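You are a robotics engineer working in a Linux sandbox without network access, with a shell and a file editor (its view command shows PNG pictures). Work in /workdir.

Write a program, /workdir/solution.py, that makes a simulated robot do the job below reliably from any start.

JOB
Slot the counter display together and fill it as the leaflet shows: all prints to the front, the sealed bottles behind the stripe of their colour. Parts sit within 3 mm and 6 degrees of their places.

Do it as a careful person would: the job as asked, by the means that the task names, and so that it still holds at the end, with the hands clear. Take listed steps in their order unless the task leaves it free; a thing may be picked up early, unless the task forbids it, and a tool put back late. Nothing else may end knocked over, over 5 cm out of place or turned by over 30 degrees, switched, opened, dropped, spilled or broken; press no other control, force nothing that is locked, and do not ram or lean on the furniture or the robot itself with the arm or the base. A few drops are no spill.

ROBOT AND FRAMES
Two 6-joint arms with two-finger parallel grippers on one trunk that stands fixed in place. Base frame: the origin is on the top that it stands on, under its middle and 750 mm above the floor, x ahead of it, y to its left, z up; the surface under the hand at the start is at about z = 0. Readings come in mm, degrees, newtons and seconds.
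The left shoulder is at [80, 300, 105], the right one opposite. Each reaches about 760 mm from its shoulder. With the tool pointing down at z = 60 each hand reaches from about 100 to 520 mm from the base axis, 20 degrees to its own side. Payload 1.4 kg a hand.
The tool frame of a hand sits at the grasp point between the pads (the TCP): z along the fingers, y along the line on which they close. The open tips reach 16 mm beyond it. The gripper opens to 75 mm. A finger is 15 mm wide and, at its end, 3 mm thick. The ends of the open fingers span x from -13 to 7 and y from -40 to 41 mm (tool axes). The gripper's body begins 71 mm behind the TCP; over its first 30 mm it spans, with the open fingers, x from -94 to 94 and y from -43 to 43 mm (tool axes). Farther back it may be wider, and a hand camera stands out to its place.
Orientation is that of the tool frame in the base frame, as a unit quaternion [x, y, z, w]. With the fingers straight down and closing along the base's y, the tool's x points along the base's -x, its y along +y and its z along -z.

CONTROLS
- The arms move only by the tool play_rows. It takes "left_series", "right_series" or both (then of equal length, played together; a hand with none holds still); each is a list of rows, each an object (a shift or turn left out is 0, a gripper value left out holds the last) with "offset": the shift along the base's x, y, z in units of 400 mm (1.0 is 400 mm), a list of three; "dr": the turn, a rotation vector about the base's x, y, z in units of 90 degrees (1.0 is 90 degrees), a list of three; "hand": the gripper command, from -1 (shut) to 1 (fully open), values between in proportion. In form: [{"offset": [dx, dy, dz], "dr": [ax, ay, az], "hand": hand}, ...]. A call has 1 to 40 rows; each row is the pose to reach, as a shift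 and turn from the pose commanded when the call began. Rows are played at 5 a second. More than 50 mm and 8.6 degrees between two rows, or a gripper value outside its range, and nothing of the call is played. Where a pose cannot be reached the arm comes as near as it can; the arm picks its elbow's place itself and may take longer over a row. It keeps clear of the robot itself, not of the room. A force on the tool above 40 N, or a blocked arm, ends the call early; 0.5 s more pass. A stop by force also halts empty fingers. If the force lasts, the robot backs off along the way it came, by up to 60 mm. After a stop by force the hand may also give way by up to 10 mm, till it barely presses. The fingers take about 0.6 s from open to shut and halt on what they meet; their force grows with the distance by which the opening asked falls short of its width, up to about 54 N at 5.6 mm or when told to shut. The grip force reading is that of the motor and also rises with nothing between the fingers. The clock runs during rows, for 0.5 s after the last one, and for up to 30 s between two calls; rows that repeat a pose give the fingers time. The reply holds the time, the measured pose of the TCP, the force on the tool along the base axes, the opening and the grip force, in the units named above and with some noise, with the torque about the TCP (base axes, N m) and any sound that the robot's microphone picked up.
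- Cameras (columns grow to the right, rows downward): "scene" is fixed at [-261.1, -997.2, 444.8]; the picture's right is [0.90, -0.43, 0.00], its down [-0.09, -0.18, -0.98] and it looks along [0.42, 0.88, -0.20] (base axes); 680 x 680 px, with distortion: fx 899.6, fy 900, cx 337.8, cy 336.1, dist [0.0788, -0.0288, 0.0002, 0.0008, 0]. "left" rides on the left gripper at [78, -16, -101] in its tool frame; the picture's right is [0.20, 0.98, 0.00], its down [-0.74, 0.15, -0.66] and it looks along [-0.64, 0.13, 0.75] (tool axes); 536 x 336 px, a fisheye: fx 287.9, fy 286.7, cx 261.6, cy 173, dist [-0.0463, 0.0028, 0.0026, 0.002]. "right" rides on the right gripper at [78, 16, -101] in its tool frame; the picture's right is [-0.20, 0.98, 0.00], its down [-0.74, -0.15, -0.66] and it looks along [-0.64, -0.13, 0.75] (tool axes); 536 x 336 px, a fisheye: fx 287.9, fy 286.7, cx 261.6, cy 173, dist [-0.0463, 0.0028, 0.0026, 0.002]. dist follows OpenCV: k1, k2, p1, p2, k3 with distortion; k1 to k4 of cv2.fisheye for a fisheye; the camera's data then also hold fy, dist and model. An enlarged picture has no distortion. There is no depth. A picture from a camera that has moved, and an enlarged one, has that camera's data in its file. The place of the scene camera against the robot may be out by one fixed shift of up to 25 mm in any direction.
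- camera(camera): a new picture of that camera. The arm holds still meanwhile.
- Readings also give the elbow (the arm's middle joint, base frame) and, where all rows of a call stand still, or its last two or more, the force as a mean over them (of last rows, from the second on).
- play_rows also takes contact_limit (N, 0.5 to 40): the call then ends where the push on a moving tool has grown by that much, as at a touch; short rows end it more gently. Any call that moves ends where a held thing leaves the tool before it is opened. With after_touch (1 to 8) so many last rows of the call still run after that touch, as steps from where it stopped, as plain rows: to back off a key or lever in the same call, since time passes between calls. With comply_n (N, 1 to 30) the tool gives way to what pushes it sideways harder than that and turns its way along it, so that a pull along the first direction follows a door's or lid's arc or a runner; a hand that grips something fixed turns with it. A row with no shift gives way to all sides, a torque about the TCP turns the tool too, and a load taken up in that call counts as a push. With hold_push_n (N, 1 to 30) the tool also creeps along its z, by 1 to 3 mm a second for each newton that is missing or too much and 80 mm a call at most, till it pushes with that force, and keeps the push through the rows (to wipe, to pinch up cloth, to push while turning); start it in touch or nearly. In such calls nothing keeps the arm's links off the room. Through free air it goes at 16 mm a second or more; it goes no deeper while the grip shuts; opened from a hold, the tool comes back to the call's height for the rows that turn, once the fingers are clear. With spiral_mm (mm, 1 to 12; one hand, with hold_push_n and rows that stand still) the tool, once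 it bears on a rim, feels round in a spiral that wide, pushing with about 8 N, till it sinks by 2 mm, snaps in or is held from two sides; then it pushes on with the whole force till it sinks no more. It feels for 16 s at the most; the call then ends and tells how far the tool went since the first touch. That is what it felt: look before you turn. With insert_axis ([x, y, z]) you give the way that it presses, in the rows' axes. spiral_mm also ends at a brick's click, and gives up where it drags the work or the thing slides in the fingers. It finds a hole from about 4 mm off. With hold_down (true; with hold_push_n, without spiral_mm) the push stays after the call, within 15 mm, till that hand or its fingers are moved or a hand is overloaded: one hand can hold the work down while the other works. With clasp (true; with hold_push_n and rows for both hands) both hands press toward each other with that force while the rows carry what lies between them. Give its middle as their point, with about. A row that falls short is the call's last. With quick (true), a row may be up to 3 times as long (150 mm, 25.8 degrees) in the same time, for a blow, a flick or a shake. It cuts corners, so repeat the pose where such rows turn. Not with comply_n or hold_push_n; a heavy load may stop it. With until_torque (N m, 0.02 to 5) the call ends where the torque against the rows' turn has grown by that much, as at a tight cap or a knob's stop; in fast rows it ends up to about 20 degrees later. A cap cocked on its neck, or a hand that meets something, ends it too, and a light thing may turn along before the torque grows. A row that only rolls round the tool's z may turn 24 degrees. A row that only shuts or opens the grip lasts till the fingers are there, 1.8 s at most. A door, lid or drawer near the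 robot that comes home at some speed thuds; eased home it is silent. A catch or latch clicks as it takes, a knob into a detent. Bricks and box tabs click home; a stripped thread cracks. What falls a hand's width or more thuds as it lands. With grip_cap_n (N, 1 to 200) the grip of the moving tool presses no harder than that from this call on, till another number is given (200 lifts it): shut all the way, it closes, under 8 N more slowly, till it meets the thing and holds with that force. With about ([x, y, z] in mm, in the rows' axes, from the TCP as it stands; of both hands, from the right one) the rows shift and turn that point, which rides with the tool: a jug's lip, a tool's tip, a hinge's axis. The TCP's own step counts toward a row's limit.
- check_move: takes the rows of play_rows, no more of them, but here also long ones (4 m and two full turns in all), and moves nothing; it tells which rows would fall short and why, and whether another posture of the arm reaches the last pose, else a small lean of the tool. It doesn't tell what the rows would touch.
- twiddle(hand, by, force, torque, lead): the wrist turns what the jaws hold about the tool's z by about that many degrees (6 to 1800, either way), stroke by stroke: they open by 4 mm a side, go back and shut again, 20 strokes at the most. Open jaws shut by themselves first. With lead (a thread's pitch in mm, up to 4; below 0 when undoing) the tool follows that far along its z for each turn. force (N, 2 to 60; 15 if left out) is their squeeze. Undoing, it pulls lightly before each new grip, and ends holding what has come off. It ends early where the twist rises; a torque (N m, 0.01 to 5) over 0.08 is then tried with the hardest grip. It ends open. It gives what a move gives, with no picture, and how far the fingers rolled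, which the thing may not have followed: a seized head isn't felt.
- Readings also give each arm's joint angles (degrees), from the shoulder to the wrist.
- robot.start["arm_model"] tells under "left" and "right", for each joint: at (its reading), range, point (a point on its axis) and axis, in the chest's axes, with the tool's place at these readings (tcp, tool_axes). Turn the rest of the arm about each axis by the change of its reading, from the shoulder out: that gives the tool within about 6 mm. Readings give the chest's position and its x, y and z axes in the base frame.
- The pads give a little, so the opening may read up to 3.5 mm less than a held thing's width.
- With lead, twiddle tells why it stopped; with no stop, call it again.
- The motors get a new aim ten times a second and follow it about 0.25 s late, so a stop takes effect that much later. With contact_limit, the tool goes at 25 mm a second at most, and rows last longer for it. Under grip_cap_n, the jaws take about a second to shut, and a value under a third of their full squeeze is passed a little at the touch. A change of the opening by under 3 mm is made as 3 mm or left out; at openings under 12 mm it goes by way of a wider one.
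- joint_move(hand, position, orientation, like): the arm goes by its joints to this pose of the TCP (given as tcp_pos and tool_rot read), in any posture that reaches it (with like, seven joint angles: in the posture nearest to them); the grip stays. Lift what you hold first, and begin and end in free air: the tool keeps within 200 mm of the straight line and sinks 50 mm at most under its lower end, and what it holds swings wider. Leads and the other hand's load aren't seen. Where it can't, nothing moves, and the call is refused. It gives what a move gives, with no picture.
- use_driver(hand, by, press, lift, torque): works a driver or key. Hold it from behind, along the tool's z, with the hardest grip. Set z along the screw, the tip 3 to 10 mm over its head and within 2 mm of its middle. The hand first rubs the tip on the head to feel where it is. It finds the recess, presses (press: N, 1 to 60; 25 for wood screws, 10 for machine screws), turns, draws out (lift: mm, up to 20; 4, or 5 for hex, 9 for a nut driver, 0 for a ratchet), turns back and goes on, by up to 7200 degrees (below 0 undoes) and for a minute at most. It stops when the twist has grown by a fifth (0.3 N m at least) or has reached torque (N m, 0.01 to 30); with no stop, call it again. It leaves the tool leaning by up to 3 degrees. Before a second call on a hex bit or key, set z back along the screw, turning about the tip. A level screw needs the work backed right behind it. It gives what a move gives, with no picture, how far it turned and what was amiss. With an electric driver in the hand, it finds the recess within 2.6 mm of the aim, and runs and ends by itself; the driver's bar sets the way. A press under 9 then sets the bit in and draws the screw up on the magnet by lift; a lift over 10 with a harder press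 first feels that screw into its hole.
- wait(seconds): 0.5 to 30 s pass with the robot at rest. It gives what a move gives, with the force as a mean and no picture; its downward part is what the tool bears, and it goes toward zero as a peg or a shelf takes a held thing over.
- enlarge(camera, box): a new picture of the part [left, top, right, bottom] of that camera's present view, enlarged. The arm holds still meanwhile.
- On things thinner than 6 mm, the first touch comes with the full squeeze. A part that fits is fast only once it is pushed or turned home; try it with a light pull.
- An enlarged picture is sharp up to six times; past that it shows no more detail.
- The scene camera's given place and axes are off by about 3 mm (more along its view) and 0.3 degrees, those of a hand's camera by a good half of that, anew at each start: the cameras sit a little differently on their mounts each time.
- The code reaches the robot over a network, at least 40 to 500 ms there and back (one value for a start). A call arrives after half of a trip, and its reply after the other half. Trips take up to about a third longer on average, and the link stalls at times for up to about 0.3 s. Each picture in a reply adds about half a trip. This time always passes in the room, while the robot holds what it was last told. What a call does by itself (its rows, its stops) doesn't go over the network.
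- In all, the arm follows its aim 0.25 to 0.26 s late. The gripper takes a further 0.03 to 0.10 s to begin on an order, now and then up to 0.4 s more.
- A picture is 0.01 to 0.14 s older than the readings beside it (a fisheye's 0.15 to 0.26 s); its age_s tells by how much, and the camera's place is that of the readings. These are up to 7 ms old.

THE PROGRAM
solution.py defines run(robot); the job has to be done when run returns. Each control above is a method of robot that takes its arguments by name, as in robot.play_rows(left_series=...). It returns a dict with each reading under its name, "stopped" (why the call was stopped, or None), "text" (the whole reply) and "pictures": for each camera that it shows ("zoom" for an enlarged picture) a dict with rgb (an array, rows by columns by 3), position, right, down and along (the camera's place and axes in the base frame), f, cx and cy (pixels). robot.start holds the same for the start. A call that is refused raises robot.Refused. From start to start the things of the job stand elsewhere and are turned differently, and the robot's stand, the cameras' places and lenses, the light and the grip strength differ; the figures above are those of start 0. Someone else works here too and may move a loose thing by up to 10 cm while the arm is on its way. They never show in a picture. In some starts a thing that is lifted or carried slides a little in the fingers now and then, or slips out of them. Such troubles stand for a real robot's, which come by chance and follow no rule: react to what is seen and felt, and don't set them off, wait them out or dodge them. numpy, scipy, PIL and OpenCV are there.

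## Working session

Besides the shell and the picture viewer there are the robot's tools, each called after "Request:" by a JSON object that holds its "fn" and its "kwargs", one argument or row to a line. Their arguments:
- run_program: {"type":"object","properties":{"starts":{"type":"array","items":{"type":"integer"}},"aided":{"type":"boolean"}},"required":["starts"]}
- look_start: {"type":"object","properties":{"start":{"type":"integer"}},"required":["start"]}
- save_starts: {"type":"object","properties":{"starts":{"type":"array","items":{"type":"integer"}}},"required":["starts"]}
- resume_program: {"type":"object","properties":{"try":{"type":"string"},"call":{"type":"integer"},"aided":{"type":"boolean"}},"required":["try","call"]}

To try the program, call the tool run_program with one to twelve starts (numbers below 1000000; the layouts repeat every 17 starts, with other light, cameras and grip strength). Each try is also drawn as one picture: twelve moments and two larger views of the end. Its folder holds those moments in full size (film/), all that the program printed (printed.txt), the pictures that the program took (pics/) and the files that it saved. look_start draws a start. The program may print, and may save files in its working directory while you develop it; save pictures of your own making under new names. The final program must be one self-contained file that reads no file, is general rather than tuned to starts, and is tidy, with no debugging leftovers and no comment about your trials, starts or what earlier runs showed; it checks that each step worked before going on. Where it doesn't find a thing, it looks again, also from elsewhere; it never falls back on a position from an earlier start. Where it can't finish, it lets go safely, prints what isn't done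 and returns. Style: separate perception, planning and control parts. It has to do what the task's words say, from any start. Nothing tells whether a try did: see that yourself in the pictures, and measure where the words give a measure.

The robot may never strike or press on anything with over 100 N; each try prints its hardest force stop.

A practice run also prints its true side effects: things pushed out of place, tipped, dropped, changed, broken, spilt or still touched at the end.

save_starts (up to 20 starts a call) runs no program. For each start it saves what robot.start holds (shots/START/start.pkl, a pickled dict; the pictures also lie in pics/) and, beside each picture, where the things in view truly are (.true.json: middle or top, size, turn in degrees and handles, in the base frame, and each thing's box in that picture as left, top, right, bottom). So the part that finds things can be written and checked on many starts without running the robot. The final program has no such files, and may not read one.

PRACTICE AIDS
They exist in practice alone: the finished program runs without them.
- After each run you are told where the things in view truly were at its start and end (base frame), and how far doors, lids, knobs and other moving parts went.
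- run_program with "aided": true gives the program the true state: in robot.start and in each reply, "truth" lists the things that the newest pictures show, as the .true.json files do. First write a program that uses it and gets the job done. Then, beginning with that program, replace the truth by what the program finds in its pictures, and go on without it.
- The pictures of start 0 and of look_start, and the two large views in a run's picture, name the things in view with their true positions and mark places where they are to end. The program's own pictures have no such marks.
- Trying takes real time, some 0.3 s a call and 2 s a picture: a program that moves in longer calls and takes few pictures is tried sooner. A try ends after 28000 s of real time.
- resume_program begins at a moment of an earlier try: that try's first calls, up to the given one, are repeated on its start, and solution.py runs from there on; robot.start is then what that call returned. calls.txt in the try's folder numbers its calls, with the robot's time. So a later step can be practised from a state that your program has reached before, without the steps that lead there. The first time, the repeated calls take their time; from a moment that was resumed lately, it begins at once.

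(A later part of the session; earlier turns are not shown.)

```bash
cd /workdir && cat src/4b_bottles.py src/5_scene.py
```

```text
def hues(colours):
    """Two numbers for a colour whatever its brightness: red against green, and yellow against blue."""
    colours = np.asarray(colours, np.float32)
    return colours @ np.float32([[1, 0.5], [-1, 0.5], [0, -1]]) / (colours.mean(axis=-1, keepdims=True) + 3)


def bottle_likeness(view, white, places, axis):
    """For each kind: how much the picture looks like such a bottle with its foot at each place. And how much shows."""
    toward = unit(np.cross(axis, np.cross(view.pose[:3, 3] - places, axis)))[:, None]
    eye, picture = inverse(view.pose), hues(view.smooth * np.float32(150 / white))
    hidden = np.zeros(picture.shape[:2], np.uint8)
    for solid in view.hand.shape.solids:
        corners = apply(eye @ view.hand.pose, solid.corners)
        points = np.linspace(corners[:, None] + 0 * corners, corners[None] + 0 * corners[:, None], 6).reshape(-1, 3)
        cv2.fillConvexPoly(hidden, cv2.convexHull(view.project(points[points[:, 2] > 5]).astype(np.int32)), 1)

    def sight(radius, heights, angles):
        angle, height = np.reshape(np.meshgrid(np.radians(angles), heights), (2, -1, 1))
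        out = np.cos(angle) * toward + np.sin(angle) * np.cross(axis, toward)
        points = apply(eye, places[:, None] + radius * out + height * axis)
        pixels = view.project(points)
        return view.sample(pixels, picture), view.shows(points) & (view.sample(pixels, hidden) == 0)

    def match(part, colour, spread):
        return np.mean(part[1] * np.exp(-0.5 * np.sum((part[0] - hues(colour)) ** 2, axis=-1) / spread ** 2), axis=1)

    button, collar = sight(6.5, (102, 109, 115), (-50, 0, 50, 180)), sight(10.5, (79, 85, 91), (-45, 0, 45))
    band, paper = sight(LABEL_RADIUS, (47, 51), (-50, -25, 0, 25, 50)), sight(LABEL_RADIUS, (30, 39), (-50, -25, 0, 25, 50))
    body = sight(18, (60,), (-70, -35, 0, 35, 70))
    shown = np.mean([part[1].mean(axis=1) for part in (button, collar, band, paper)], axis=0)
    plain = match(paper, (100, 100, 100), 0.12) * (0.5 + 0.5 * match(body, LIQUID, 0.25))
    likeness = {}
    for kind, (stripe, cap) in BOTTLE_COLOURS.items():
        sprayer = (match(button, cap, 0.11) + match(collar, cap, 0.13)) / 2
        likeness[kind] = 0.4 * sprayer + 0.6 * (sprayer * match(band, stripe, 0.18) * plain) ** (1 / 2)
    return likeness, shown


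# How well the pictures show a bottle, its kind, the place on the table under its waist, and its pose from there.
Spot = namedtuple("Spot", "score kind place attitude")
LYING = [flat_pose(0, 0, heading, 22) @ pose(turn(-Y * 90)) @ shift(z=-WAIST) for heading in range(0, 360, 10)]


def spot_bottles(views, white, attitudes, xs, ys):
    """The spots where the pictures show a bottle in one of the attitudes, the likeliest first."""
    step = 2.5 if len(attitudes) == 1 else 5.0
    grid = np.mgrid[xs[0]:xs[1]:step, ys[0]:ys[1]:step, 0:1][..., 0]
    peaks, spots = [], []
    for attitude in attitudes:
        places = grid.reshape(3, -1).T + attitude[:3, 3]
        found = [bottle_likeness(view, white, places, attitude[:3, 2]) for view in views]
        shown = np.maximum(sum(shown for _, shown in found), 0.5 + 0.35 * len(views))
        for kind in BOTTLE_COLOURS:
            score = sum(likeness[kind] for likeness, _ in found) / shown
            score = cv2.GaussianBlur(score.reshape(grid.shape[1:]).astype(np.float32), (0, 0), 1.75 / step)
            for i, j in np.argwhere((score == cv2.dilate(score, np.ones((9, 9)))) & (score > 0.12)):
                peaks.append(Spot(score[i, j], kind, grid[:, i, j], attitude))
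    for peak in sorted(peaks, key=lambda peak: -peak.score):
        if all(np.linalg.norm(peak.place - spot.place) > 34 for spot in spots):
            spots.append(peak)
    return spots


def read_print(view, bottle, others):
    """By how much a bottle is to be turned about its axis for its word to lie on the picture's; and the misfit."""
    placed = inverse(view.pose) @ bottle.pose
    eye = inverse(placed)[:3, 3]
    angles = np.degrees(np.arctan2(eye[1], eye[0])) + np.arange(-58, 59.0)
    around = LABEL_RADIUS * np.stack([np.cos(np.radians(angles)), np.sin(np.radians(angles)), 0 * angles], -1)
    points = apply(placed, around + np.arange(26, 42, 0.5)[:, None, None] * Z)
    shown = in_sight(view, points[-8], [(other.shape, inverse(view.pose) @ other.pose) for other in others])
    if shown.sum() < 60:
        return 0.0, 1.0
    light = view.sample(view.project(points), view.rgb).mean(axis=-1)
    paper = cv2.blur(cv2.dilate(np.percentile(light, 90, axis=0)[None], np.ones((1, 9))), (15, 1))[0]
    ink = (1 - light[-15:].mean(axis=0) / (paper + 1))[shown]
    word = np.array(list(PRINTS[bottle.kind]), float) * 0.8 / 9
    turns = np.arange(-90, 90, 0.5)
    wanted = np.interp(wrap(angles[shown] - turns[:, None], 180), np.arange(-60.5, 60, 3), word)
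    misfit = np.var(wanted - ink, axis=1) + 0.3 * np.mean(wanted + 0.05 - ink, axis=1) ** 2
    return turns[misfit.argmin()], misfit.min() / misfit[np.abs(wrap(turns - turns[misfit.argmin()], 180)) > 8].min()


FINE, COARSE = (1.2, 0.7, 0.4, 0.25, 0.2), (3.0, 2.2, 1.5, 1.0, 0.7, 0.4, 0.25, 0.2)
IN_RACK, STANDING, FALLEN = (2, 0.3, 0.1, 1.5, 0.1, 0.3), (5, 5, 2, 0.5, 0.5, 1), (2, 5, 5, 6, 2, 1)
LET_GO, ROUGHLY = (1.5, 0.7, 1.5, 2, 1.5, 0.7), (20, 20, 20, 5, 5, 5)
WORK_AREA = (170, 460), (-80, 420), (-28, -14, 0, 14, 28)

# The play of a held part about the grip, its play if it has slid in the fingers, and how much better a slide has to agree.
Hold = namedtuple("Hold", "play slid margin")
BOARD_HOLD = Hold((0.7, 0.25, 0.7, 0.3, 0.4, 0.3), (1, 0.25, 4, 0.3, 3, 0.3), 0.06)
FIRST_HOLD = Hold((0.7, 0.5, 0.7, 0.6, 0.4, 0.6), (1, 0.5, 4, 0.6, 3, 0.6), 0.06)
SIGN_HOLD = Hold((1.5, 1.5, 4, 0.3, 0.5, 0.5), (6, 3, 6, 0.5, 3, 1), 0.1)
BOTTLE_HOLD = Hold((3, 1.5, 3, 1, 1.5, 1), (3, 1.5, 6, 2, 6, 2), 0.06)

# The slides that are tried: each a turn about the grip and a drop.
SHORT_SLIDES = (0, 0), (0, 3), (0, 6), (0, -3), (4, 2), (-4, 2)
LONG_SLIDES = [(angle, drop) for angle in (0, -7, 7) for drop in (0, 10)]
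BOTTLE_SLIDES = [(angle, drop) for angle in (0, -7, 7) for drop in (0, 8, 16, 24)]


def slid(offset, slides):
    """The offsets in the hand to which a part comes by these slides."""
    return [pose(turn(Y * angle)) @ offset @ shift(z=-drop) for angle, drop in slides]


def over_display(point):
    """Whether a point, given from the base, lies over it."""
    return np.abs(point[:2]).max() < 95


def carry_along(part, was, now):
    """Moves a part on its carrier so that it stands against the pose now as it did against the pose was."""
    part.offset = inverse(part.carrier.pose) @ now @ inverse(was) @ part.pose


class Scene:
    """The things of the job, each where it was last seen."""

    def __init__(self, hands):
        self.base, self.rack, self.boards = Thing("base", base_shape()), Thing("rack", rack_shape()), kit()
        self.bottles, self.hands = [], hands
        self.white, self.stripes = np.array(WHITE, float), {}
        for board in self.boards.values():
            board.put(self.rack, board.in_rack, IN_RACK)

    def parts(self):
        return list(self.boards.values()) + self.bottles

    def on(self, carrier):
        """A thing and the parts that it carries."""
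        return [carrier] + [part for part in self.parts() if part.carrier is carrier]

    def frame(self, but=None):
        """The base and the boards on it."""
        return [thing for thing in self.on(self.base) if not isinstance(thing, Bottle) and thing is not but]

    def update(self, view, things, reaches=FINE):
        """Fits the things to a picture. Returns how well they agree with it."""
        others = [thing for thing in self.hands + [self.base, self.rack] + self.parts() if thing not in things]
        for thing in things:
            if thing.carrier is None:
                thing.home = thing.offset
        return fit(view, things, others, reaches)

    def best_of(self, view, things, guesses, play, reaches=FINE):
        """Fits the things from each guess of the first one's offset. Keeps the best fit and returns its agreement."""
        first, before, fits = things[0], [thing.offset for thing in things], []
        for guess in guesses:
            for thing, offset in zip(things, before):
                thing.offset = offset
            first.put(first.carrier, guess, play)
            fits.append((self.update(view, things, reaches), [thing.offset for thing in things]))
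        agreement, offsets = max(fits, key=lambda pair: pair[0])
        for thing, offset in zip(things, offsets):
            thing.offset = offset
        first.home = first.offset
        return agreement

    def refit(self, view, things, reaches=FINE):
        """Fits the base or the rack with parts on it; where they agree badly, from beside its place too."""
        start = things[0].offset
        agreement = self.update(view, things, reaches)
        if agreement < 0.6:
            guesses = [things[0].offset] + [start @ shift(*3 * axis) for axis in (X, -X, Y, -Y)]
            agreement = self.best_of(view, things, guesses, ON_TABLE, reaches)
        return agreement

    def follow(self, view, part, hold, start, trials, reaches):
        """Fits a held part to a picture from its offset start, and tries whether it has slid in the fingers.

        A trial, with its guesses and reaches, is made where the agreement is under its limit. Returns the agreement.
        """
        agreement = self.best_of(view, [part], [start], hold.play, reaches)
        offset = part.offset
        for limit, guesses, reaches in trials:
            if agreement < limit:
                better = self.best_of(view, [part], guesses, hold.slid, reaches)
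                if better > max(agreement + hold.margin, 0.4) and self.over_floor(part):
                    agreement, start, offset = better, part.offset, part.offset
        part.home, part.offset = start, offset
        return agreement

    def over_floor(self, part):
        """Whether a part is clear of what is under it: its seat, or beside the display the table."""
        foot = apply(inverse(self.base.pose) @ part.pose, part.foot)
        return foot[:, 2].min() > part.seat[2, 3] * over_display(foot.mean(axis=0)) - 4

    def follow_bottle(self, view, bottle, reaches):
        """Fits a held bottle to a picture. Returns by how much it has slid down in the fingers."""
        trials = (0.8, [bottle.offset], COARSE), (0.4, slid(bottle.taken, BOTTLE_SLIDES), COARSE)
        self.follow(view, bottle, BOTTLE_HOLD, bottle.offset, trials, reaches)
        self.note_print(view, bottle)
        return (inverse(bottle.offset) @ bottle.taken)[2, 3]

    def note_held(self, view, part, close):
        """Fits the display and a held part to a picture. Returns how well the display agrees."""
        hand, base_was, by_other = part.carrier, self.base.pose, part.carrier is not self.hands[0]
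        reaches = FINE if close and not by_other else COARSE
        agreement = self.refit(view, self.frame(), reaches)
        if by_other:
            carry_along(part, base_was, self.base.pose)
            trials = (0.8, [part.offset], COARSE), (0.25, slid(part.offset, LONG_SLIDES), COARSE)
            self.follow(view, part, SIGN_HOLD, part.offset, trials, reaches)
        elif isinstance(part, Bottle):
            self.follow_bottle(view, part, reaches)
        else:
            start, taken = hand.flatten(part.home), hand.flatten(part.taken)
            trials = (0.85, slid(taken, SHORT_SLIDES) + [start], FINE), (0.25, slid(start, LONG_SLIDES), COARSE)
            hold = FIRST_HOLD if len(hand.planes) < 3 else BOARD_HOLD
            if self.follow(view, part, hold, start, trials * close, reaches) > 0.6 and close:
                hand.note_plane(part.offset)
        return agreement

    def find_sign(self, view):
        """Finds the sign in the other hand, which is known only roughly against the one that looks."""
        sign = self.boards["sign"]
        guesses = [sign.offset @ shift(*by * axis) for axis in (X, Y, Z) for by in (-5, 5)]
        self.best_of(view, [sign], guesses, (8, 8, 8, 2, 2, 2), COARSE)

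    def find(self, view, root, near=False):
        """Searches a picture for the base or the rack: all over, or near its place. Returns whether it was found."""
        before = root.offset
        area = (*(before[:2, 3:] + (-48, 48)), yaw_of(before) + np.array([-6, 6])) if near else WORK_AREA
        guess, score = search(view, self.on(root), [view.hand], *area)
        guesses = [guess] * int(score > 0.3) + [before] * near
        found = bool(guesses) and self.best_of(view, self.on(root), guesses, ROUGHLY, COARSE) > 0.4
        root.put(None, root.offset if found else before, ON_TABLE)
        return found

    def sight(self, view, root, roughly):
        """The pose of the base or the rack before the camera, if the picture shows it near its place."""
        before = root.offset
        found = not roughly and self.best_of(view, self.on(root), [before], ON_TABLE) > 0.5
        if not found:
            root.offset = before
            found = self.find(view, root, near=True)
        seen = inverse(view.pose) @ root.pose
        root.put(None, before, ON_TABLE)
        return seen if found else None

    def note_stripes(self, view):
        """Reads which kind of bottle belongs behind each stripe of the front board. Returns whether that was plain."""
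        placed = inverse(view.pose) @ self.boards["front board"].pose
        spots = np.mgrid[-39.4:40:39.4, -14:15:4, -2:-1, 12:46:4]
        points = np.stack([spots[0] + spots[1], spots[2], spots[3]], -1).reshape(3, -1, 3)
        seen = np.median(hues(view.sample(view.project(apply(placed, points))) * 150 / self.white), axis=1)
        bands = hues([band for band, _ in BOTTLE_COLOURS.values()])
        kinds = [list(BOTTLE_COLOURS)[k] for k in np.argmax(unit(seen) @ unit(bands).T, axis=1)]
        self.stripes = dict(zip(kinds, (PITCH, 0, -PITCH)))
        return len(set(kinds)) == 3 and np.linalg.norm(seen, axis=1).min() > 0.15

    def note_lean(self, view, ticket):
        """Finds by how much the ticket leans to the front: its outline has to cover what is yellow. Returns that lean."""
        eye = inverse(view.pose)
        seat = eye @ self.base.pose @ ticket.seat
        points = apply(seat, np.mgrid[-26:26:2.0, -9:9:0.15, ticket.height:ticket.height + 1].reshape(3, -1).T)
        points = points[view.shows(points)]
        behind = trace(unit(points), [(thing.shape, eye @ thing.pose) for thing in self.hands + [self.base]])[0]
        free = np.isfinite(behind) & (behind > np.linalg.norm(points, axis=1))
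        yellow = hues(view.sample(view.project(points)[None])[0] * 150 / self.white)[:, 1] > 0.35

        def match(lean, foot):
            covered = trace(unit(points), [(ticket.shape, seat @ shift(y=foot) @ pose(turn(X * lean)))])[0] < behind
            return np.sum((covered == yellow)[free])

        _, lean, foot = max((match(lean, foot), lean, foot) for lean in np.arange(-12, 12.1, 0.5)
                            for foot in 0.05 * lean + np.array([-0.4, 0, 0.4]))
        ticket.offset = ticket.seat @ shift(y=foot) @ pose(turn(X * lean))
        return lean

    def note_white(self, view):
        """Takes the colour of white things in this light from the base's tiles."""
        tiles = [(x, y, TILE_TOP) for x in (-30, -15, 15, 30) for y in (-PITCH, 0, PITCH)]
        pixels = view.project(apply(inverse(view.pose) @ self.base.pose, tiles))
        self.white = np.median(view.sample(pixels[None])[0], axis=0)

    def loose_spots(self, views, attitudes, xs, ys):
        """The spots outside the display where bottles seem to be."""
        spots = spot_bottles(views, self.white, attitudes, xs, ys)
        return [spot for spot in spots if not over_display(apply(inverse(self.base.pose), spot.place))]

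    def note_bottles(self, views):
        """Replaces the loose bottles with those that the pictures show. Once none stands, fallen ones too."""
        self.bottles[:] = [bottle for bottle in self.bottles if bottle.carrier is not None]
        x, y = self.base.pose[:2, 3]
        area = (x - 180, x + 280), (y - 30, y + 400)
        spots = self.loose_spots(views, [shift(z=3)], *area)
        if not any(spot.score > 0.3 for spot in spots):
            spots += [spot for spot in self.loose_spots(views, LYING, *area) if spot.score > 0.25]
        for spot in sorted(spots, key=lambda spot: -spot.score):
            if spot.score > 0.18 and sum(bottle.kind == spot.kind for bottle in self.bottles) < len(ROWS):
                self.bottles.append(Bottle(spot.kind))
                self.bottles[-1].put(None, shift(*spot.place) @ spot.attitude, STANDING)

    def loose_bottles(self):
        """The loose bottles, each given the next seat behind its stripe: in the order of these, but fallen ones last."""
        loose = [bottle for bottle in self.bottles if bottle.carrier is None]
        for bottle in loose:
            row = sum(other.kind == bottle.kind and other.carrier is self.base for other in self.bottles)
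            bottle.seat = flat_pose(ROWS[row], self.stripes[bottle.kind], 0, TILE_TOP)
        return sorted(loose, key=lambda bottle: (bottle.lies, -bottle.seat[0, 3], bottle.seat[1, 3]))

    def sight_bottle(self, view, bottle):
        """Finds a loose bottle near its place. Returns how well it agrees with the picture."""
        x, y, _ = bottle.waist
        attitudes, turns, play = [flat_pose(0, 0, yaw_of(bottle.pose), 3)], [0], STANDING
        if bottle.lies:
            attitudes, turns, play = LYING, range(-9, 10, 3), FALLEN
        for spot in self.loose_spots([view], attitudes, (x - 20, x + 20), (y - 20, y + 20)):
            if spot.kind == bottle.kind:
                guesses = [flat_pose(*spot.place[:2], by) @ spot.attitude for by in turns]
                return self.best_of(view, [bottle], guesses, play, COARSE)
        return 0.0

    def note_print(self, view, bottle):
        """Turns a bottle about its axis as its print shows. Returns whether the print could be read."""
        others = [thing for thing in self.hands + self.parts() if thing is not bottle]
        by, doubt = read_print(view, bottle, others)
        read = doubt < (0.35 if bottle.carrier is not None and abs(by) > 8 else 0.65)     # a held one hardly turns
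        if read:
            bottle.home, bottle.offset = bottle.home @ flat_pose(0, 0, by), bottle.offset @ flat_pose(0, 0, by)
        return read
```

```bash
cd /workdir && cat src/6a_kin.py src/6b_plans.py src/7_arm.py
```

```text
# ======================================================================================
# Planning
# ======================================================================================

JOINTS = [0, 1, 3, 4, 5, 6]


class Kinematics:
    """An arm's joints, and how its true tool and camera lie against their readings."""

    # How far these errors may go: the joints' zeros, their bending, the camera's mount, the tool's place at rest.
    SPREADS = np.r_[[2.0] * 6, 0.3, 0.3, 1.0, 1.0, [1.7] * 3, [0.2] * 3, [4.0] * 3]

    def __init__(self, start, side):
        model, chest = start["arm_model"][side], np.round(start["chest position"])
        self.rest, self.limits = np.array(model["at"])[JOINTS], np.array(model["range"])[JOINTS]
        self.points, self.axes = np.array(model["point"])[JOINTS] + chest, unit(np.array(model["axis"])[JOINTS])
        self.tool = pose(Rotation.from_matrix(np.transpose(model["tool_axes"])).as_matrix(), model["tcp"] + chest)
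        self.set_errors(np.zeros(len(self.SPREADS)))

    def set_errors(self, errors):
        self.errors = errors
        self.mount_error = small_pose(errors[10:16])
        self.displacement = shift(*errors[16:] + (self.tool - self.forward(self.rest + self.misreading(self.rest)))[:3, 3])

    def chain(self, angles):
        """The tool's pose, and a point and the direction of each joint's axis."""
        link, points, axes = np.eye(4), [], []
        for point, axis, angle in zip(self.points, self.axes, angles - self.rest):
            points.append(apply(link, point))
            axes.append(link[:3, :3] @ axis)
            rotation = turn(axis * angle)
            link = link @ pose(rotation, point - rotation @ point)
        return link @ self.tool, np.array(points), np.array(axes)

    def forward(self, angles):
        return self.chain(angles)[0]

    def jacobian(self, angles, tip=np.eye(4)):
        tool, points, axes = self.chain(angles)
        tool = tool @ tip
        return tool, np.vstack([np.radians(np.cross(axes, tool[:3, 3] - points)).T, axes.T])

    def solve(self, goal, angles, tip=np.eye(4)):
        """The readings at which the tool truly is at the goal or, where a limit forbids that, leans least about tip."""
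        low, high = self.limits[:, 0] + (2.5, 2.5, 30, 2.5, 2.5, 2.5), self.limits[:, 1] - 2.5
        angles, weights = np.clip(angles, low, high), np.array([1, 1, 1, 0.1, 0.1, 0.1])
        goal, misreading = inverse(self.displacement) @ goal @ tip, self.misreading(angles)
        for _ in range(40):
            tool, slope = self.jacobian(angles + misreading, tip)
            error, slope = difference(goal, tool) * weights, slope * weights[:, None]
            step = np.linalg.lstsq(slope, error, rcond=None)[0]
            held = (angles >= high) & (step > 0) | (angles <= low) & (step < 0)
            if held.any():
                step = np.linalg.lstsq(slope * ~held, error, rcond=None)[0]
            longest = np.abs(step).max()
            angles = np.clip(angles + step * 12 / max(longest, 12), low, high)
            if longest < 0.02:
                break
            if longest > 0.5:
                misreading = self.misreading(angles)
        return angles

    def shortfall(self, goal):
        """By how many mm and degrees the tool misses a goal that it is sent to."""
        return np.linalg.norm(difference(self.true_forward(self.solve(goal, self.rest)), goal))

    def strain(self, goal):
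        """How near the joints come to their limits at a goal, from 0 to 1."""
        return np.abs(2 * (self.solve(goal, self.rest) - self.limits[:, 0]) / np.ptp(self.limits, axis=1) - 1).max()

    def weight_torques(self, angles):
        tool, points, axes = self.chain(angles)
        centres = np.array([points[1:3].mean(axis=0), points[2:4].mean(axis=0), points[4], points[5],
                            apply(tool, (-10, 0, -95))])
        weights = np.outer([1.4, 1.0, 0.45, 0.4, 0.65], -9.8e-3 * Z)
        return np.array([np.cross(centres[k - 1:] - points[k], weights[k - 1:]).sum(axis=0) @ axes[k] for k in range(1, 5)])

    def misreading(self, angles):
        """True joint angles less the read ones."""
        return self.errors[:6] + np.r_[0, self.errors[6:10] * self.weight_torques(angles), 0]

    def true_forward(self, angles):
        return self.displacement @ self.forward(angles + self.misreading(angles))

    def true_tool(self, angles, read):
        return self.true_forward(angles) @ inverse(self.forward(angles)) @ read

    def true_camera(self, angles, read):
        return self.true_tool(angles, read) @ self.mount_error


# The joint angles, the camera's read pose, a thing, and that thing's pose before the camera.
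Sighting = namedtuple("Sighting", "angles read thing seen")


def calibrate(kinematics, sightings, known=()):
    """Fits the arm's errors so that the things seen stand level on the table, each in one place.

    The places of the known things are kept; those of the others are fitted too. Returns each sighting's misfit.
    """
    free = list(dict.fromkeys(sighting.thing for sighting in sightings if sighting.thing not in known))
    count = len(kinematics.SPREADS)

    def residuals(x):
        kinematics.set_errors(x[:count])
        for thing, place in zip(free, x[count:].reshape(-1, 3)):
            thing.home = thing.offset = flat_pose(*place)
        misses = [difference(thing.pose @ inverse(seen), kinematics.true_camera(angles, read))
                  for angles, read, thing, seen in sightings]
        return np.r_[np.ravel(np.array(misses) / (1, 1, 1, 0.3, 0.3, 0.3)), x[:count] / kinematics.SPREADS]

    start = np.concatenate([kinematics.errors] + [(*thing.pose[:2, 3], yaw_of(thing.pose)) for thing in free])
    best = least_squares(residuals, start, loss="soft_l1", f_scale=2.0, max_nfev=12).x
    return np.linalg.norm(residuals(best)[:-count].reshape(-1, 6), axis=1)


SAFE_HEIGHT = 170.0      # the open fingers pass over the bottles at this height

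# Where the hands look from, given from the base (left hand) and from the rack (right hand).
LEFT_STATIONS = [tool_pose((35, -110, 150), -90, 15), tool_pose((5, -50, 150), -80),
                 tool_pose((35, -10, 170), 0, 25), tool_pose((5, 55, 145))]
RIGHT_STATIONS = [tool_pose((-40, -110, 175), 60, 10), tool_pose((-70, -50, 165), 20, 10),
                  tool_pose((-20, -60, 150), 90, 15), tool_pose((60, -120, 170), 90, 40)]

SEARCH_STATIONS = [tool_pose((290, 215, SAFE_HEIGHT)), tool_pose((290, 90, 215), -30, 15),
                   tool_pose((260, 320, SAFE_HEIGHT), 0, 10), tool_pose((380, 230, SAFE_HEIGHT), -50, 10)]
HIGH_SEARCH_STATIONS = [tool_pose((290, 420, 270), -60), tool_pose((290, 120, 270), 30), tool_pose((170, 120, 270))]


def gate(height, attitude=np.eye(4), depth=10):
    """The places, from a part's seat, over a slot's mouth at that height and inside it."""
    return shift(z=height + 3.5) @ attitude, shift(z=height - depth) @ attitude


def left_corner_first(inward):
    """The sign tilted in its own plane about its left corner, which is set a little toward the middle.

    It leans back a little, so that it clears the side boards.
    """
    return shift(inward - 64.5) @ pose(turn(-X) @ turn(-Y * 6)) @ shift(64.5)


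# How a part goes in: the tool's pose on it, the places (from its seat) that it passes on its way down,
# the slots that it has to enter, its play once it is in, the tool's way off it, how closely it is aimed,
# and its pose on the seat as it is let go.
Plan = namedtuple("Plan", "grasp way gates play away within home", defaults=[shift(z=30), 0.8, np.eye(4)])
SIDE_PLAN = Plan(tool_pose((-4, 0, 58), 0, 20), [shift(z=52)], [gate(40)], (0.4, 0.4, 0.3, 0.8, 0.3, 0.4))
SHORT_PLAN = Plan(tool_pose((-26, 0, 44), 0, 15), [shift(z=62)], [gate(50), gate(25), gate(8)],
                  (0.4, 0.4, 0.3, 1.5, 0.5, 0.4))
PLANS = {
    "left side board": SIDE_PLAN,
    "right side board": SIDE_PLAN,
    "long divider": Plan(tool_pose((-5, 0, 43), 0, 10), [flat_pose(0, 0, 20, 85), flat_pose(0, 0, 20, 16)], [gate(8)],
                         (0.4, 0.4, 0.3, 8, 0.3, 0.3)),
    "left short divider": SHORT_PLAN,
    "right short divider": SHORT_PLAN,
    "front board": Plan(tool_pose((-8, 0, 45), 0, 12), [shift(0, -4, 62), shift(0, -4, 46)], [gate(40)],
                        (0.4, 0.4, 0.3, 0.8, 0.3, 0.4)),
}
FRAME = list(PLANS)
PLANS["sign"] = Plan(tool_pose((40, 0, 160), 180, 70), [shift(0, 14, 62), shift(0, 4, 50) @ left_corner_first(2.7)],
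                     [gate(40, left_corner_first(2.7), 13), (shift(z=32) @ left_corner_first(0.6), shift(-0.5, 0, 27))],
                     (0.4, 0.4, 0.3, 1, 0.3, 0.4), shift(0, -60, 20))
LEANING = pose(turn(X * 4.5))        # holding the ticket so, the gripper clears the bottles
PLANS["price ticket"] = Plan(tool_pose((0, 0, 37)), [shift(0, -4, 20) @ LEANING], [gate(8, LEANING)],
                             (1, 0.4, 0.3, 4, 0.3, 0.5), home=LEANING)
BOTTLE_PLAN = Plan(None, [], [gate(72), gate(42)], (1, 1, 0.3, 0.3, 0.3, 1), shift(z=42), 1.2)
STRIPE_STATION = tool_pose((-75, 0, 130), 0, 5)
SIGN_STATIONS = [tool_pose((-40, 135, 200), -29, 45), tool_pose((40, 190, 185), -50, 25),
                 tool_pose((137, 170, 175), -84, 10), tool_pose((137, 72, 150), -84, 7)]
WAY_TO_FRONT = [tool_pose((x, y, 175), -90) for x, y in ((135, 130), (-100, 130), (-100, -60))]
BOTTLE_STATIONS = [tool_pose((40, 120, 175), 10, 10), tool_pose((80, 110, 170), 80, 10), tool_pose((-63, 120, 185), 50, 5)]
MORE_BOTTLE_STATIONS = [tool_pose((120, 20, 175), 10, 15), tool_pose((130, 170, 175), 30, 20),
                        tool_pose((20, 220, 175), 70, 20), tool_pose((-90, 130, 175), 85, 10)]
BOTTLE_GRIP = BOTTLE_HEIGHT - 6      # the height on a bottle at which it is taken
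HAND_POINTS = np.hstack([np.mgrid[-94:95:23.5, -45:46:22.5, -191:-70:24].reshape(3, -1),
                         np.mgrid[-20:21:20, -35:36:70, -50:-29:20].reshape(3, -1)]).T
CARRY_HEIGHT = 158.0                 # a bottle's foot passes over the others at this height


def on_table(thing, z=0.0):
    return flat_pose(*thing.pose[:2, 3], yaw_of(thing.pose), z)


def raised(tool, height=SAFE_HEIGHT):
    return shift(z=max(height - tool[2, 3], 0)) @ tool


def astride_ticket(back):
    """The tool's pose, from the ticket's seat, with the fingertips on both sides of its top and so far behind it."""
    return shift(0, back, 29) @ pose(turn(X * 9)) @ tool_pose((0, 0, 13))


def bottle_grasp(kinematics, bottle, seat):
    """The tool's pose on a bottle with which the arm best reaches both it and, with its print in front, its seat."""
    def cost(heading, lean, flip):
        grasp = tool_pose((0, 0, BOTTLE_GRIP), heading, lean)
        stands = flat_pose(*bottle.pose[:2, 3], yaw_of(bottle.pose) + flip, bottle.pose[2, 3])
        goals = (shift(z=12) @ stands @ grasp, shift(z=60) @ seat @ grasp)
        return sum(kinematics.shortfall(goal) for goal in goals) + abs(heading) / 40 + lean / 30

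    options = [(heading, lean, flip) for heading in (-40, -20, 0, 20, 40) for lean in (8, 18) for flip in (0, 180)
               if abs(wrap(yaw_of(bottle.pose) + flip + heading - bearing(kinematics, bottle.waist))) < 105]
    heading, lean, flip = min(options, key=lambda option: cost(*option))
    return tool_pose((0, 0, BOTTLE_GRIP), heading, lean), flip


def bearing(kinematics, point):
    """The heading from an arm's shoulder to a point."""
    x, y = point[:2] - kinematics.points[0, :2]
    return np.degrees(np.arctan2(y, x))


def overhead(kinematics, point, back=0.0, height=190.0):
    """The tool's pose over a point, or so far short of it, with the wrist unturned."""
    return flat_pose(*point[:2], bearing(kinematics, point)) @ tool_pose((-back, 0, height))


def intrusion(tool, base, bottles):
    """How far the hand, so placed, reaches into the room of the display, the leaflet behind it, the table or bottles."""
    points = apply(tool, HAND_POINTS)
    x, y, z = apply(inverse(base), points).T
    depths = [np.min([100 - np.abs(x), 95 - np.abs(y), 150 - z], axis=0), x - 205 - 0.2 * z, 20 - z]
    for bottle in bottles:
        x, y, z = apply(inverse(bottle.pose), points).T
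        depths.append(np.min([30 - np.hypot(x, y), z + 10, BOTTLE_HEIGHT + 10 - z], axis=0))
    return max(np.max(depths), 0)


def righting(kinematics, bottle, base, others, places):
    """The tool's pose on a fallen bottle, and a pose at one of the places to stand it in. None if there is no room."""
    def cost(tool):
        return kinematics.shortfall(tool) + intrusion(tool, base, others) + intrusion(tool @ shift(z=-35), base, others)

    def awkwardness(stand, grasp):
        return cost(stand @ grasp) + kinematics.strain(stand @ grasp) + np.linalg.norm(stand[:3, 3] - middle) / 100

    middle = np.median(places, axis=0)       # away from the rim of the tray
    places = [place + 6 * unit(middle - place) for place in places if all(clear_of(other, place) for other in others)]
    stands = [flat_pose(x, y, yaw, z) for x, y, z in places for yaw in range(0, 360, 20)]
    for lean in (55, -55, 65, -65, 75, -75, 90, -90):
        grasp = tool_pose((0, 0, 107), 180 * (lean > 0), lean)
        if stands and cost(bottle.pose @ grasp) < 5:
            stand = min(stands, key=partial(awkwardness, grasp=grasp))
            if cost(stand @ grasp) < 5:
                return grasp, stand
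    return None


def clear_of(bottle, point):
    """Whether another bottle has room to stand at a point."""
    axis = apply(bottle.pose, np.linspace(0 * Z, BOTTLE_HEIGHT * Z, 7))
    return np.linalg.norm((axis - point)[:, :2], axis=1).min() > 55


def facing(bottle, grasp):
    """The tool's pose, turned as in that grasp, from which its camera sees the whole of a fallen bottle."""
    return bottle.pose @ grasp @ shift(*apply(inverse(grasp), 60 * Z) - (-25, 0, 115))


# ======================================================================================
# Control
# ======================================================================================

class Trouble(Exception):
    """A step could not be done."""


class Moved(Trouble):
    """The base or the rack is not where it was."""

    def __init__(self, thing):
        super().__init__(f"the {thing.name} is not where it was")
        self.thing = thing


class Slipped(Trouble):
    """A held part has left the fingers."""


class Stuck(Trouble):
    """A step cannot be started again."""


class Arm:
    """One arm with its gripper and camera. All poses given to it and read from it are true ones."""

    FRICTION = np.array([0.25, 0.15, 0.52, 0.31, 0.28, 0.3])   # degrees by which a joint stops short of its aim
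    LOAD_FRICTION = np.array([0, 0.06, 0, 0.15, 0.1, 0])       # and so much more for each N m that it bears
    BACKLASH = np.array([0.15, 0, 0, 0, 0, 0.07])              # degrees by which a link trails its motor

    def __init__(self, robot, side):
        self.robot, self.side = robot, side
        self.kinematics = Kinematics(robot.start, side)
        self.lens = View(robot.start["pictures"][side])
        self.hand = Gripper()
        self.aim = self.read_pose(robot.start)                   # the pose last commanded, as it would be read
        self.mount = inverse(self.aim) @ self.lens.read_pose
        self.angles = self.wanted = np.array(robot.start[side + "_joint angles"])[JOINTS]
        self.sag = np.zeros(6)                                   # by how much each joint's aim has to lead at rest
        self.tip = np.eye(4)                                     # the point of the tool or its load that leads
        self.load, self.load_opening = None, 0.0
        self.taken_at = self.taken_from = None                   # where the tool and its load were at the grip
        self.take(robot.start)

    @property
    def tool(self):
        return self.hand.pose

    def read_pose(self, reply):
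        return pose(Rotation.from_quat(reply[self.side + "_tool_rot"]).as_matrix(), reply[self.side + "_tcp_pos"])

    def take(self, reply):
        """Takes in the readings of a reply."""
        motors, read = np.array(reply[self.side + "_joint angles"])[JOINTS], self.read_pose(reply)
        tool, slope = self.kinematics.jacobian(motors)
        self.motors = motors + np.linalg.solve(slope.T @ slope + 4 * np.eye(6), slope.T @ difference(read, tool))
        self.angles = np.clip(self.angles, self.motors - self.BACKLASH, self.motors + self.BACKLASH)
        self.opening = reply[self.side + "_opening"]
        self.hand.shape = gripper_shape(self.opening)
        self.locate(read @ self.mount)

    def locate(self, read_camera):
        kinematics = self.kinematics
        self.read_camera = kinematics.forward(self.angles) @ inverse(kinematics.forward(self.motors)) @ read_camera
        self.camera = kinematics.true_camera(self.angles, self.read_camera)
        self.hand.offset = kinematics.true_tool(self.angles, self.read_camera @ inverse(self.mount))

    def look(self, points=None):
        """A picture: the whole view, or an enlarged part of it that holds the given points."""
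        if points is None:
            picture = self.robot.camera(camera=self.side)["pictures"][self.side]
        else:
            size = np.array([self.lens.width, self.lens.height])
            pixels = np.clip(self.lens.project(apply(inverse(self.camera), points)), 0, size)
            side = int(np.clip(np.ptp(pixels, axis=0).max() + 24, 100, size.min()))
            corner = np.clip((pixels.min(axis=0) + pixels.max(axis=0) - side) / 2, 0, size - side).astype(int)
            picture = self.robot.enlarge(camera=self.side, box=np.r_[corner, corner + side].tolist())["pictures"]["zoom"]
        view = View(picture)
        self.locate(view.read_pose)
        view.pose, view.hand = self.camera, copy(self.hand)
        return view

    def play(self, aims, opening=None, **options):
        """Commands the poses, one a row. Returns whether they were played to the end."""
        for first in range(0, len(aims), 40):
            part = aims[first:first + 40]
            rows = [{"offset": list(six[:3] / 400), "dr": list(six[3:] / 90)}
                    for six in (difference(aim, self.aim) for aim in part)]
            if opening is not None:
                rows[0]["hand"] = float(np.clip(opening / 37.5 - 1, -1, 1))
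            reply = self.robot.play_rows(**{self.side + "_series": rows}, **options)
            self.take(reply)
            self.aim = self.read_pose(reply) if reply["stopped"] else part[-1]
            if self.load is not None and self.opening < self.load_opening / 2:
                self.load.put(*self.taken_from)
                self.load, self.tip = None, np.eye(4)
                raise Slipped("it slipped out of the fingers")
            if reply["stopped"]:
                return False
            if any("out of reach" in key for key in reply):
                self.rest_here(reply)
                return False
        return True

    def rest_here(self, reply):
        """After rows that fell short, makes the pose reached the pose commanded."""
        try:
            self.take(self.robot.joint_move(hand=self.side, position=reply[self.side + "_tcp_pos"],
                                            orientation=reply[self.side + "_tool_rot"]))
        except self.robot.Refused:
            pass
        self.aim = self.read_pose(reply)

    def move(self, *goals, step=35.0, opening=None, **options):
        """Goes through the goals along straight lines, by about step a row, each joint led against its friction."""
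        kinematics = self.kinematics
        aims, last, angles, lead = [self.aim], self.tool @ self.tip, self.angles, np.zeros(6)
        for goal in goals:
            six = difference(goal @ self.tip, last)
            count = int(np.ceil(max(np.linalg.norm(six[:3]) / step, np.linalg.norm(six[3:]) / 6.5, 0.01)))
            for k in range(1, count + 1):
                between = moved(last, six * k / count) @ inverse(self.tip)
                before, angles = angles, kinematics.solve(between, angles, self.tip)
                lead = np.clip(lead + (angles - before) / 0.2, -1, 1)
                friction = self.FRICTION + self.LOAD_FRICTION * np.abs(np.r_[0, kinematics.weight_torques(angles), 0])
                aim = kinematics.forward(angles + self.sag + lead * (friction + self.BACKLASH))
                aims += rows_between(aims[-1], aim)
            last = goal @ self.tip
        self.wanted, self.angles = angles, angles - lead
        return self.play(aims[1:] + aims[-1:], opening, **options)

    def correct(self, goal, within=0.7, tries=1):
        """Moves again while the tool is off the goal that it was sent to, and learns the sag from the miss."""
        for _ in range(tries):
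            six = difference(self.kinematics.true_forward(self.wanted) @ self.tip, self.tool @ self.tip)
            if max(np.linalg.norm(six[:3]), 1.5 * np.linalg.norm(six[3:])) < within:
                return
            sag, before = self.sag, self.tool
            self.learn()
            self.move(goal)
            if np.linalg.norm((self.tool - before)[:3, 3]) < 0.15 * (np.linalg.norm(six[:3]) - 1):
                self.sag = sag       # the tool is held up by something
                return

    def learn(self):
        miss = self.wanted - self.angles
        self.sag = np.clip(self.sag + 0.6 * np.clip(miss, -0.8, 0.8), -1.3, 1.3)

    def set_fingers(self, opening, **options):
        self.play([self.aim] * 2, opening, **options)

    def grip(self, part):
        """Shuts the fingers on a part. Returns whether they hold something of its thickness; if not, they open again."""
        opening = self.opening
        self.set_fingers(0, grip_cap_n=part.squeeze)
        if self.opening < 0.35 or abs(self.opening + 1 - part.thickness) > 1 + part.thickness / 8:
            self.set_fingers(opening)
            return False
        self.load, self.load_opening = part, self.opening
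        self.taken_at, self.taken_from = self.tool, (part.carrier, part.offset, part.play)
        held = inverse(self.tool) @ part.pose
        part.taken = self.hand.flatten(held) if isinstance(part, Board) else held
        part.put(self.hand, part.taken, part.play)
        return True

    def release(self):
        self.load, self.tip = None, np.eye(4)
        self.set_fingers(self.load_opening + 12)

    def lead_with(self, part):
        """From now on the part's foot keeps to the way that is asked, where the tool cannot."""
        self.tip = shift(*(inverse(self.tool) @ part.pose)[:3, 3])


def rows_between(start, end):
    """Poses from start to end, no farther apart than a row may go."""
    six = difference(end, start)
    count = int(np.ceil(max(np.linalg.norm(six[:3]) / 48, np.linalg.norm(six[3:]) / 8.3, 0.01)))
    return [moved(start, six * k / count) for k in range(1, count + 1)]
```

```bash
cd /workdir && cat dev/rep.py dev/end.py && python3 - <<'E'
import pickle,glob
for f in sorted(glob.glob('runs/026_start*/log.pkl'))+sorted(glob.glob('runs/025_start*/log.pkl')):
    L=pickle.load(open(f,'rb')); print(f, L[0][3]['left_tcp_pos'], L[0][3]['right_tcp_pos'])
E
```

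```text
import sys,glob,re,os,json
# one short report per try
for d in sorted(glob.glob('/workdir/runs/%s_start*'%sys.argv[1]),key=lambda d:int(d.split('start')[-1])):
    if not os.path.exists(d+'/trace.txt'): print(d,'no trace'); continue
    T=open(d+'/trace.txt').read().split('\n')
    g=[l.split()[1:] for l in T if l.startswith('  GATE')]
    ev=[l.strip()[:150] for l in T if re.search('TROUBLE|STOPPED|NOTE|Error|FIND .* False|stripes False',l)]
    print(os.path.basename(d),[l for l in T if l.startswith('END')],'| long gates',' '.join('%s%s:%s'%(a[0],a[1],a[3]) for a in g if int(a[3])>22),'| lean',[l.split()[1] for l in T if 'LEAN' in l],'| finds',sum(l.startswith('  bottles') for l in T))
    for e in ev[:8]: print('    ',e)
# last true pose of each part in an aided run, against its place
import sys,glob,pickle,numpy as np
for d in sorted(glob.glob('/workdir/runs/'+sys.argv[1]+'*')):
    L=pickle.load(open(d+'/log.pkl','rb')); S=[]
    for name,n,kw,rep in L:
        if name=='fit': continue
        for t in rep.get('truth',[]):
            if 'centre' in t and t.get('yaw') is not None: S.append((n,t))
    def last(nm,p,r=15):
        c=[t for n,t in S if nm in t['name'] and np.linalg.norm(np.array(t['centre'])-p)<r]
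        return c[-1] if c else None
    y0=290 if int(d.split('start')[-1])%17 in (2,4) else 240
    out=[]
    for nm,p,yaw in [('sloped',(293,68,54.5),0),('sloped',(293,-68,54.5),0),('long',(293,0,37),-90),('short',(293,22.5,37),0),('short',(293,-22.5,37),0),('front',(247.5,0,38),-90)]+[(k,(x,y,80),0) for x in(315.4,270.5) for k,y in(('rose',-45),('mint',0),('lemon',45))]+[('sign',(338.5,0,104.5),-90),('ticket',(222,0,28),-90)]:
        p=np.array(p)+(0,y0,0); t=last(nm,p)
        if t is None: out.append(nm+' MISSING'); continue
        e=np.linalg.norm(t['centre']-p); a=abs((t['yaw']-yaw+90)%180-90)
        if e>2.2 or a>3 or t['tilt']>3 or nm=='ticket': out.append('%s %.1fmm y%g t%g'%(nm,e,a,t['tilt']))
    print(d.split('/')[-1],'; '.join(out))
runs/026_start34/log.pkl [394.7, 295.3, 121.6] [304.8, -295.7, 124.5]
runs/026_start35/log.pkl [386.5, 221.2, 124.4] [305.6, -295.7, 124.5]
runs/026_start36/log.pkl [159.0, 538.9, 118.3] [396.6, -295.4, 119.7]
runs/026_start37/log.pkl [396.5, 295.7, 125.8] [304.7, -295.6, 124.9]
runs/026_start38/log.pkl [159.9, 540.5, 113.4] [394.7, -295.5, 122.2]
runs/026_start39/log.pkl [397.2, 295.3, 124.6] [305.7, -296.0, 124.2]
runs/026_start40/log.pkl [397.3, 295.3, 124.1] [304.6, -295.8, 125.5]
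runs/026_start41/log.pkl [396.5, 295.2, 118.1] [305.4, -295.5, 124.1]
runs/026_start42/log.pkl [398.5, 294.6, 113.7] [305.6, -296.1, 124.7]
runs/026_start43/log.pkl [393.0, 295.3, 120.6] [305.9, -296.0, 124.3]
runs/026_start44/log.pkl [397.5, 295.1, 120.5] [306.6, -295.7, 123.1]
runs/026_start45/log.pkl [398.5, 295.4, 106.8] [306.1, -295.6, 124.6]
runs/025_start1/log.pkl [386.8, 221.1, 124.5] [305.4, -295.6, 124.3]
runs/025_start13/log.pkl [396.1, 295.0, 118.7] [304.5, -295.8, 125.8]
runs/025_start14/log.pkl [398.1, 294.8, 148.0] [305.2, -295.9, 124.2]
runs/025_start15/log.pkl [397.0, 295.2, 124.1] [303.3, -296.4, 126.2]
runs/025_start16/log.pkl [397.1, 295.3, 124.0] [301.4, -295.2, 126.4]
runs/025_start17/log.pkl [394.5, 295.3, 121.3] [304.7, -295.6, 124.6]
runs/025_start24/log.pkl [396.4, 295.4, 118.1] [305.2, -295.5, 124.0]
runs/025_start25/log.pkl [398.5, 294.8, 113.6] [305.6, -295.9, 124.3]
runs/025_start27/log.pkl [397.3, 294.9, 120.7] [306.6, -295.7, 123.1]
runs/025_start28/log.pkl [398.7, 295.3, 107.0] [306.1, -295.6, 124.8]
runs/025_start29/log.pkl [397.2, 295.7, 126.6] [305.7, -295.3, 123.5]
```

```bash
cd /workdir && cat src/4_edges.py
```

```text
class Edges:
    """Edge points of a shape, paired with the places where a picture shows them."""

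    def __init__(self, view, shape, placed, scenery, reach):
        """Looks within reach pixels of where the edges are expected, with the shape so placed before the camera."""
        self.view = view
        expect = round_edges if isinstance(shape, Round) else sharp_edges
        points, tangents, outward, contrast, either_way, trust = expect(view, shape, placed, scenery)
        seen = apply(placed, points)
        pixels = view.project(seen)
        step = view.project(apply(placed, points + 0.2 * tangents)) - pixels
        length = np.linalg.norm(step, axis=1) / 0.2 * np.linalg.norm(seen, axis=1) / view.focal[0]
        normals = unit(step)[:, ::-1] * (-1, 1)
        normals *= np.sign(np.sum((view.project(apply(placed, points + 0.2 * outward)) - pixels) * normals, 1))[:, None]
        keep = length > 0.1

        self.points, self.normals = points[keep], normals[keep]
        self.trust = (trust * np.minimum(length, 1.0) ** 0.5)[keep]
        place, strength = view.find_steps(pixels[keep], self.normals, unit(contrast[keep]), either_way[keep], reach)
        self.pixels = pixels[keep] + place[:, None] * self.normals
        self.weights = self.trust * np.clip((strength - 2) / 8, 0, 1)

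    def errors(self, placed):
        """How far, in pixels, each point misses its edge."""
        return np.sum((self.view.project(apply(placed, self.points)) - self.pixels) * self.normals, 1)

    def equations(self, placed, scale):
        """Normal equations for a small move of the shape along its own axes; errors beyond scale count little."""
        errors = self.errors(placed)
        slope = np.column_stack([self.errors(placed @ shift(*axis * 0.01)) - errors for axis in (X, Y, Z)]) / 0.01
        slope = np.hstack([slope, np.radians(np.cross(self.points, slope))])
        weight = (self.weights / (1 + (errors / scale) ** 2) / (2 * scale)) ** 2
        return slope.T @ (slope * weight[:, None]), slope.T @ (weight * errors)

    def tally(self, placed, within):
        """How much of the expected edges the picture shows in their places, and how much was expected."""
        near = np.exp(-0.5 * (self.errors(placed) / within) ** 2)
        return np.sum(near * self.weights * self.trust), np.sum(self.trust ** 2)


def sharp_edges(view, shape, placed, scenery):
    """The edge points of flat-faced solids that should show.

    With each come its tangent, its outer side, the colour gained toward that side, whether the colour may as well
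    be lost, and how far to trust it.
    """
    points, across, crease, faces_eye = shape.outline(inverse(placed)[:3, 3])
    index = np.flatnonzero(faces_eye & view.shows(apply(placed, points)))
    seen = apply(placed, points[index])
    gap = (0.5 * shape.radii[index, None] + 0.5) * across[index] @ placed[:3, :3].T
    inside, outside = trace(unit(seen - gap), scenery), trace(unit(seen + gap), scenery)
    outside[1][np.isinf(outside[0]) & view.over_table(seen)] = WALL
    own = shape.planes[shape.owners[index]]
    keep = np.ones(len(index), bool)
    for side, (depth, _, _) in zip((-1, 1), (inside, outside)):
        met = apply(inverse(placed), unit(seen + side * gap) * np.minimum(depth, 1e4)[:, None])
        on_own = np.max(np.einsum("nfk,nk->nf", own[..., :3], met) + own[..., 3], axis=1) < 0.2
        keep &= (depth > np.linalg.norm(seen, axis=1) - 4) | on_own
    alike = np.abs(outside[1] - inside[1]).max(axis=1) < 1
    contrast = np.where(alike[:, None], inside[1], outside[1] * outside[2][:, None] - inside[1] * inside[2][:, None])
    tint = contrast - contrast.mean(axis=1, keepdims=True)
    contrast = np.where((shape.by_tint & ~alike & (np.linalg.norm(tint, axis=1) > 20))[:, None], tint, contrast)
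    keep &= np.where(alike, crease[index] | (inside[2] != outside[2]), np.linalg.norm(contrast, axis=1) > 15)
    trust = np.where(alike, np.where((inside[2] != outside[2]) & (shape.radii[index] == 0), 0.7, 0.35), 1.0)
    index = index[keep]
    return points[index], shape.tangents[index], across[index], contrast[keep], alike[keep], trust[keep]


def round_edges(view, shape, placed, scenery):
    """The same for a round thing: its rings and flanks."""
    eye = inverse(placed)[:3, 3]
    bearing, rows = np.arctan2(eye[1], eye[0]), []

    def add(radius, height, angle, flank, contrast, trust):
        out = np.array([np.cos(bearing + angle), np.sin(bearing + angle), 0])
        around = np.cross(Z, out)
        tangent, outward = (Z, out) if flank else (around, Z if abs(angle) < np.radians(80) else out)
        rows.append(np.r_[radius * out + height * Z, tangent, outward, contrast, trust])

    for radius, height, (first, last), contrast, trust in shape.rings:
        for angle in np.radians(np.linspace(first, last, round((last - first) * radius / 130))):
            for side in (-1, 1):
                add(radius, height, side * angle, False, contrast, trust)
    for radius, (low, high), contrast, trust in shape.flanks:
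        for height in np.arange(low, high, 2.5):
            for side in (-1, 1):
                add(radius, height, side * np.arccos(min(radius / np.hypot(*eye[:2]), 1)), True, contrast, trust)
    rows = np.array(rows)
    rows = rows[in_sight(view, apply(placed, rows[:, :3]), [item for item in scenery if item[1] is not placed])]
    return rows[:, 0:3], rows[:, 3:6], rows[:, 6:9], rows[:, 9:12], np.zeros(len(rows), bool), rows[:, 12]


def in_sight(view, points, scenery):
    """Which points lie in the picture with nothing in front of them."""
    return view.shows(points) & (trace(unit(points), scenery)[0] > np.linalg.norm(points, axis=1) - 4)


def trace(directions, scenery):
    """Distance, expected colour and shade along rays from the camera, among (shape, pose) pairs."""
    distance = np.full(len(directions), np.inf)
    colour, shade = np.tile(np.array(TABLE, float), (len(directions), 1)), np.ones(len(directions))
    for shape, placed in scenery:
        origin, rays = inverse(placed)[:3, 3], directions @ placed[:3, :3]
        near = np.flatnonzero(np.linalg.norm(np.cross(shape.middle - origin, rays), axis=1) < shape.extent)
        if len(near):
            reach, solid, normal = shape.cast(origin, rays[near])
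            nearer = reach < distance[near]
            near = near[nearer]
            distance[near], colour[near] = reach[nearer], shape.colours[solid[nearer]]
            shade[near] = np.where(normal[nearer, 2] > 0.5, 1.0, 0.7)
    return distance, colour, shade


def fit(view, things, others, reaches):
    """Moves the things, within their play, till their edges lie on the picture's; others only hide them.

    Reaches are in degrees of view. Returns the agreement: the share of their edges that the picture shows in place.
    """
    eye = inverse(view.pose)
    placed = {thing: eye @ thing.pose for thing in things}
    fixed = [(other.shape, eye @ other.pose) for other in others]
    index = {thing: slice(6 * k, 6 * k + 6) for k, thing in enumerate(things)}

    def frame(thing):
        if thing.carrier in placed:
            return placed[thing.carrier]
        return eye if thing.carrier is None else eye @ thing.carrier.pose

    for reach in reaches:
        reach = max(np.radians(reach) * view.focal[0], 2.0)
        scenery = fixed + [(thing.shape, placed[thing]) for thing in things]
        edges = {thing: Edges(view, thing.shape, placed[thing], scenery, reach) for thing in things}
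        for _ in range(3):
            normal, right = np.zeros((6 * len(things),) * 2), np.zeros(6 * len(things))
            for thing in things:
                own = index[thing]
                matrix, vector = edges[thing].equations(placed[thing], max(0.5, reach / 3.5))
                slope = np.zeros((6, len(right)))
                slope[:, own] = np.eye(6)
                if thing.carrier in placed:
                    slope[:, index[thing.carrier]] = -carried_motion(thing.home)
                stiffness = thing.stiffness()
                slope, stray = stiffness @ slope, stiffness @ six_of(inverse(frame(thing) @ thing.home) @ placed[thing])
                normal += slope.T @ slope
                right += slope.T @ stray
                normal[own, own] += matrix
                right[own] += vector
            step = -np.linalg.solve(normal, right)
            placed = {thing: placed[thing] @ small_pose(step[index[thing]]) for thing in things}
    for thing in things:
        thing.offset = inverse(frame(thing)) @ placed[thing]
    within = max(1.2, np.radians(0.15) * view.focal[0])
    good, expected = np.sum([edges[thing].tally(placed[thing], within) for thing in things], axis=0)
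    return good / (expected + 3)


def search(view, things, others, xs, ys, yaws):
    """Finds where on the table the first thing, with those that it carries, looks most like the picture."""
    eye, root = inverse(view.pose), things[0]
    parts = [(thing.shape, inverse(root.pose) @ thing.pose) for thing in things]
    hiding = [(other.shape, eye @ other.pose) for other in others]
    low, high = root.shape.corners.min(axis=0) - 12, root.shape.corners.max(axis=0) + 12
    spacing = np.sqrt(np.prod((high - low)[:2]) / 1400)
    ground = np.mgrid[low[0]:high[0]:spacing, low[1]:high[1]:spacing, 0:1].reshape(3, -1).T
    ground[:, :2] += np.random.default_rng(0).uniform(-0.5, 0.5, (len(ground), 2)) * spacing

    def best_near(x, y, yaw, span, step):
        placed = eye @ flat_pose(x, y, yaw)
        points = apply(placed, ground)
        rays = unit(points)
        depth, colour, shade = trace(rays, [(shape, placed @ offset) for shape, offset in parts])
        points = np.where(np.isfinite(depth)[:, None], rays * np.minimum(depth, 1e4)[:, None], points)
        shown = np.isinf(trace(rays, hiding)[0]) & view.shows(points)
        if shown.mean() < 0.3:
            return -1.0, x, y, yaw
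        moves = np.mgrid[-span:span + 0.1:step, -span:span + 0.1:step, 0:1].reshape(3, -1).T
        found = np.sqrt(view.sample(view.project(points[shown] + (moves @ eye[:3, :3].T)[:, None])))
        wanted = np.sqrt(colour * shade[:, None])[shown]
        found = unit((found - found.mean(axis=1, keepdims=True)).reshape(len(moves), -1))
        scores = found @ unit((wanted - wanted.mean(axis=0)).ravel()) * min(1.0, shown.mean() / 0.6) ** 0.5
        return (scores.max(), *(moves[scores.argmax(), :2] + (x, y)), yaw)

    coarse = sorted((best_near(x, y, yaw, 20, 8) for x in np.arange(xs[0] + 20, xs[1] + 20, 48)
                     for y in np.arange(ys[0] + 20, ys[1] + 20, 48) for yaw in yaws), reverse=True)
    score, x, y, yaw = max(best_near(x, y, yaw + more, 6, 2) for _, x, y, yaw in coarse[:4] for more in range(-6, 7, 2))
    return flat_pose(x, y, yaw), score
```

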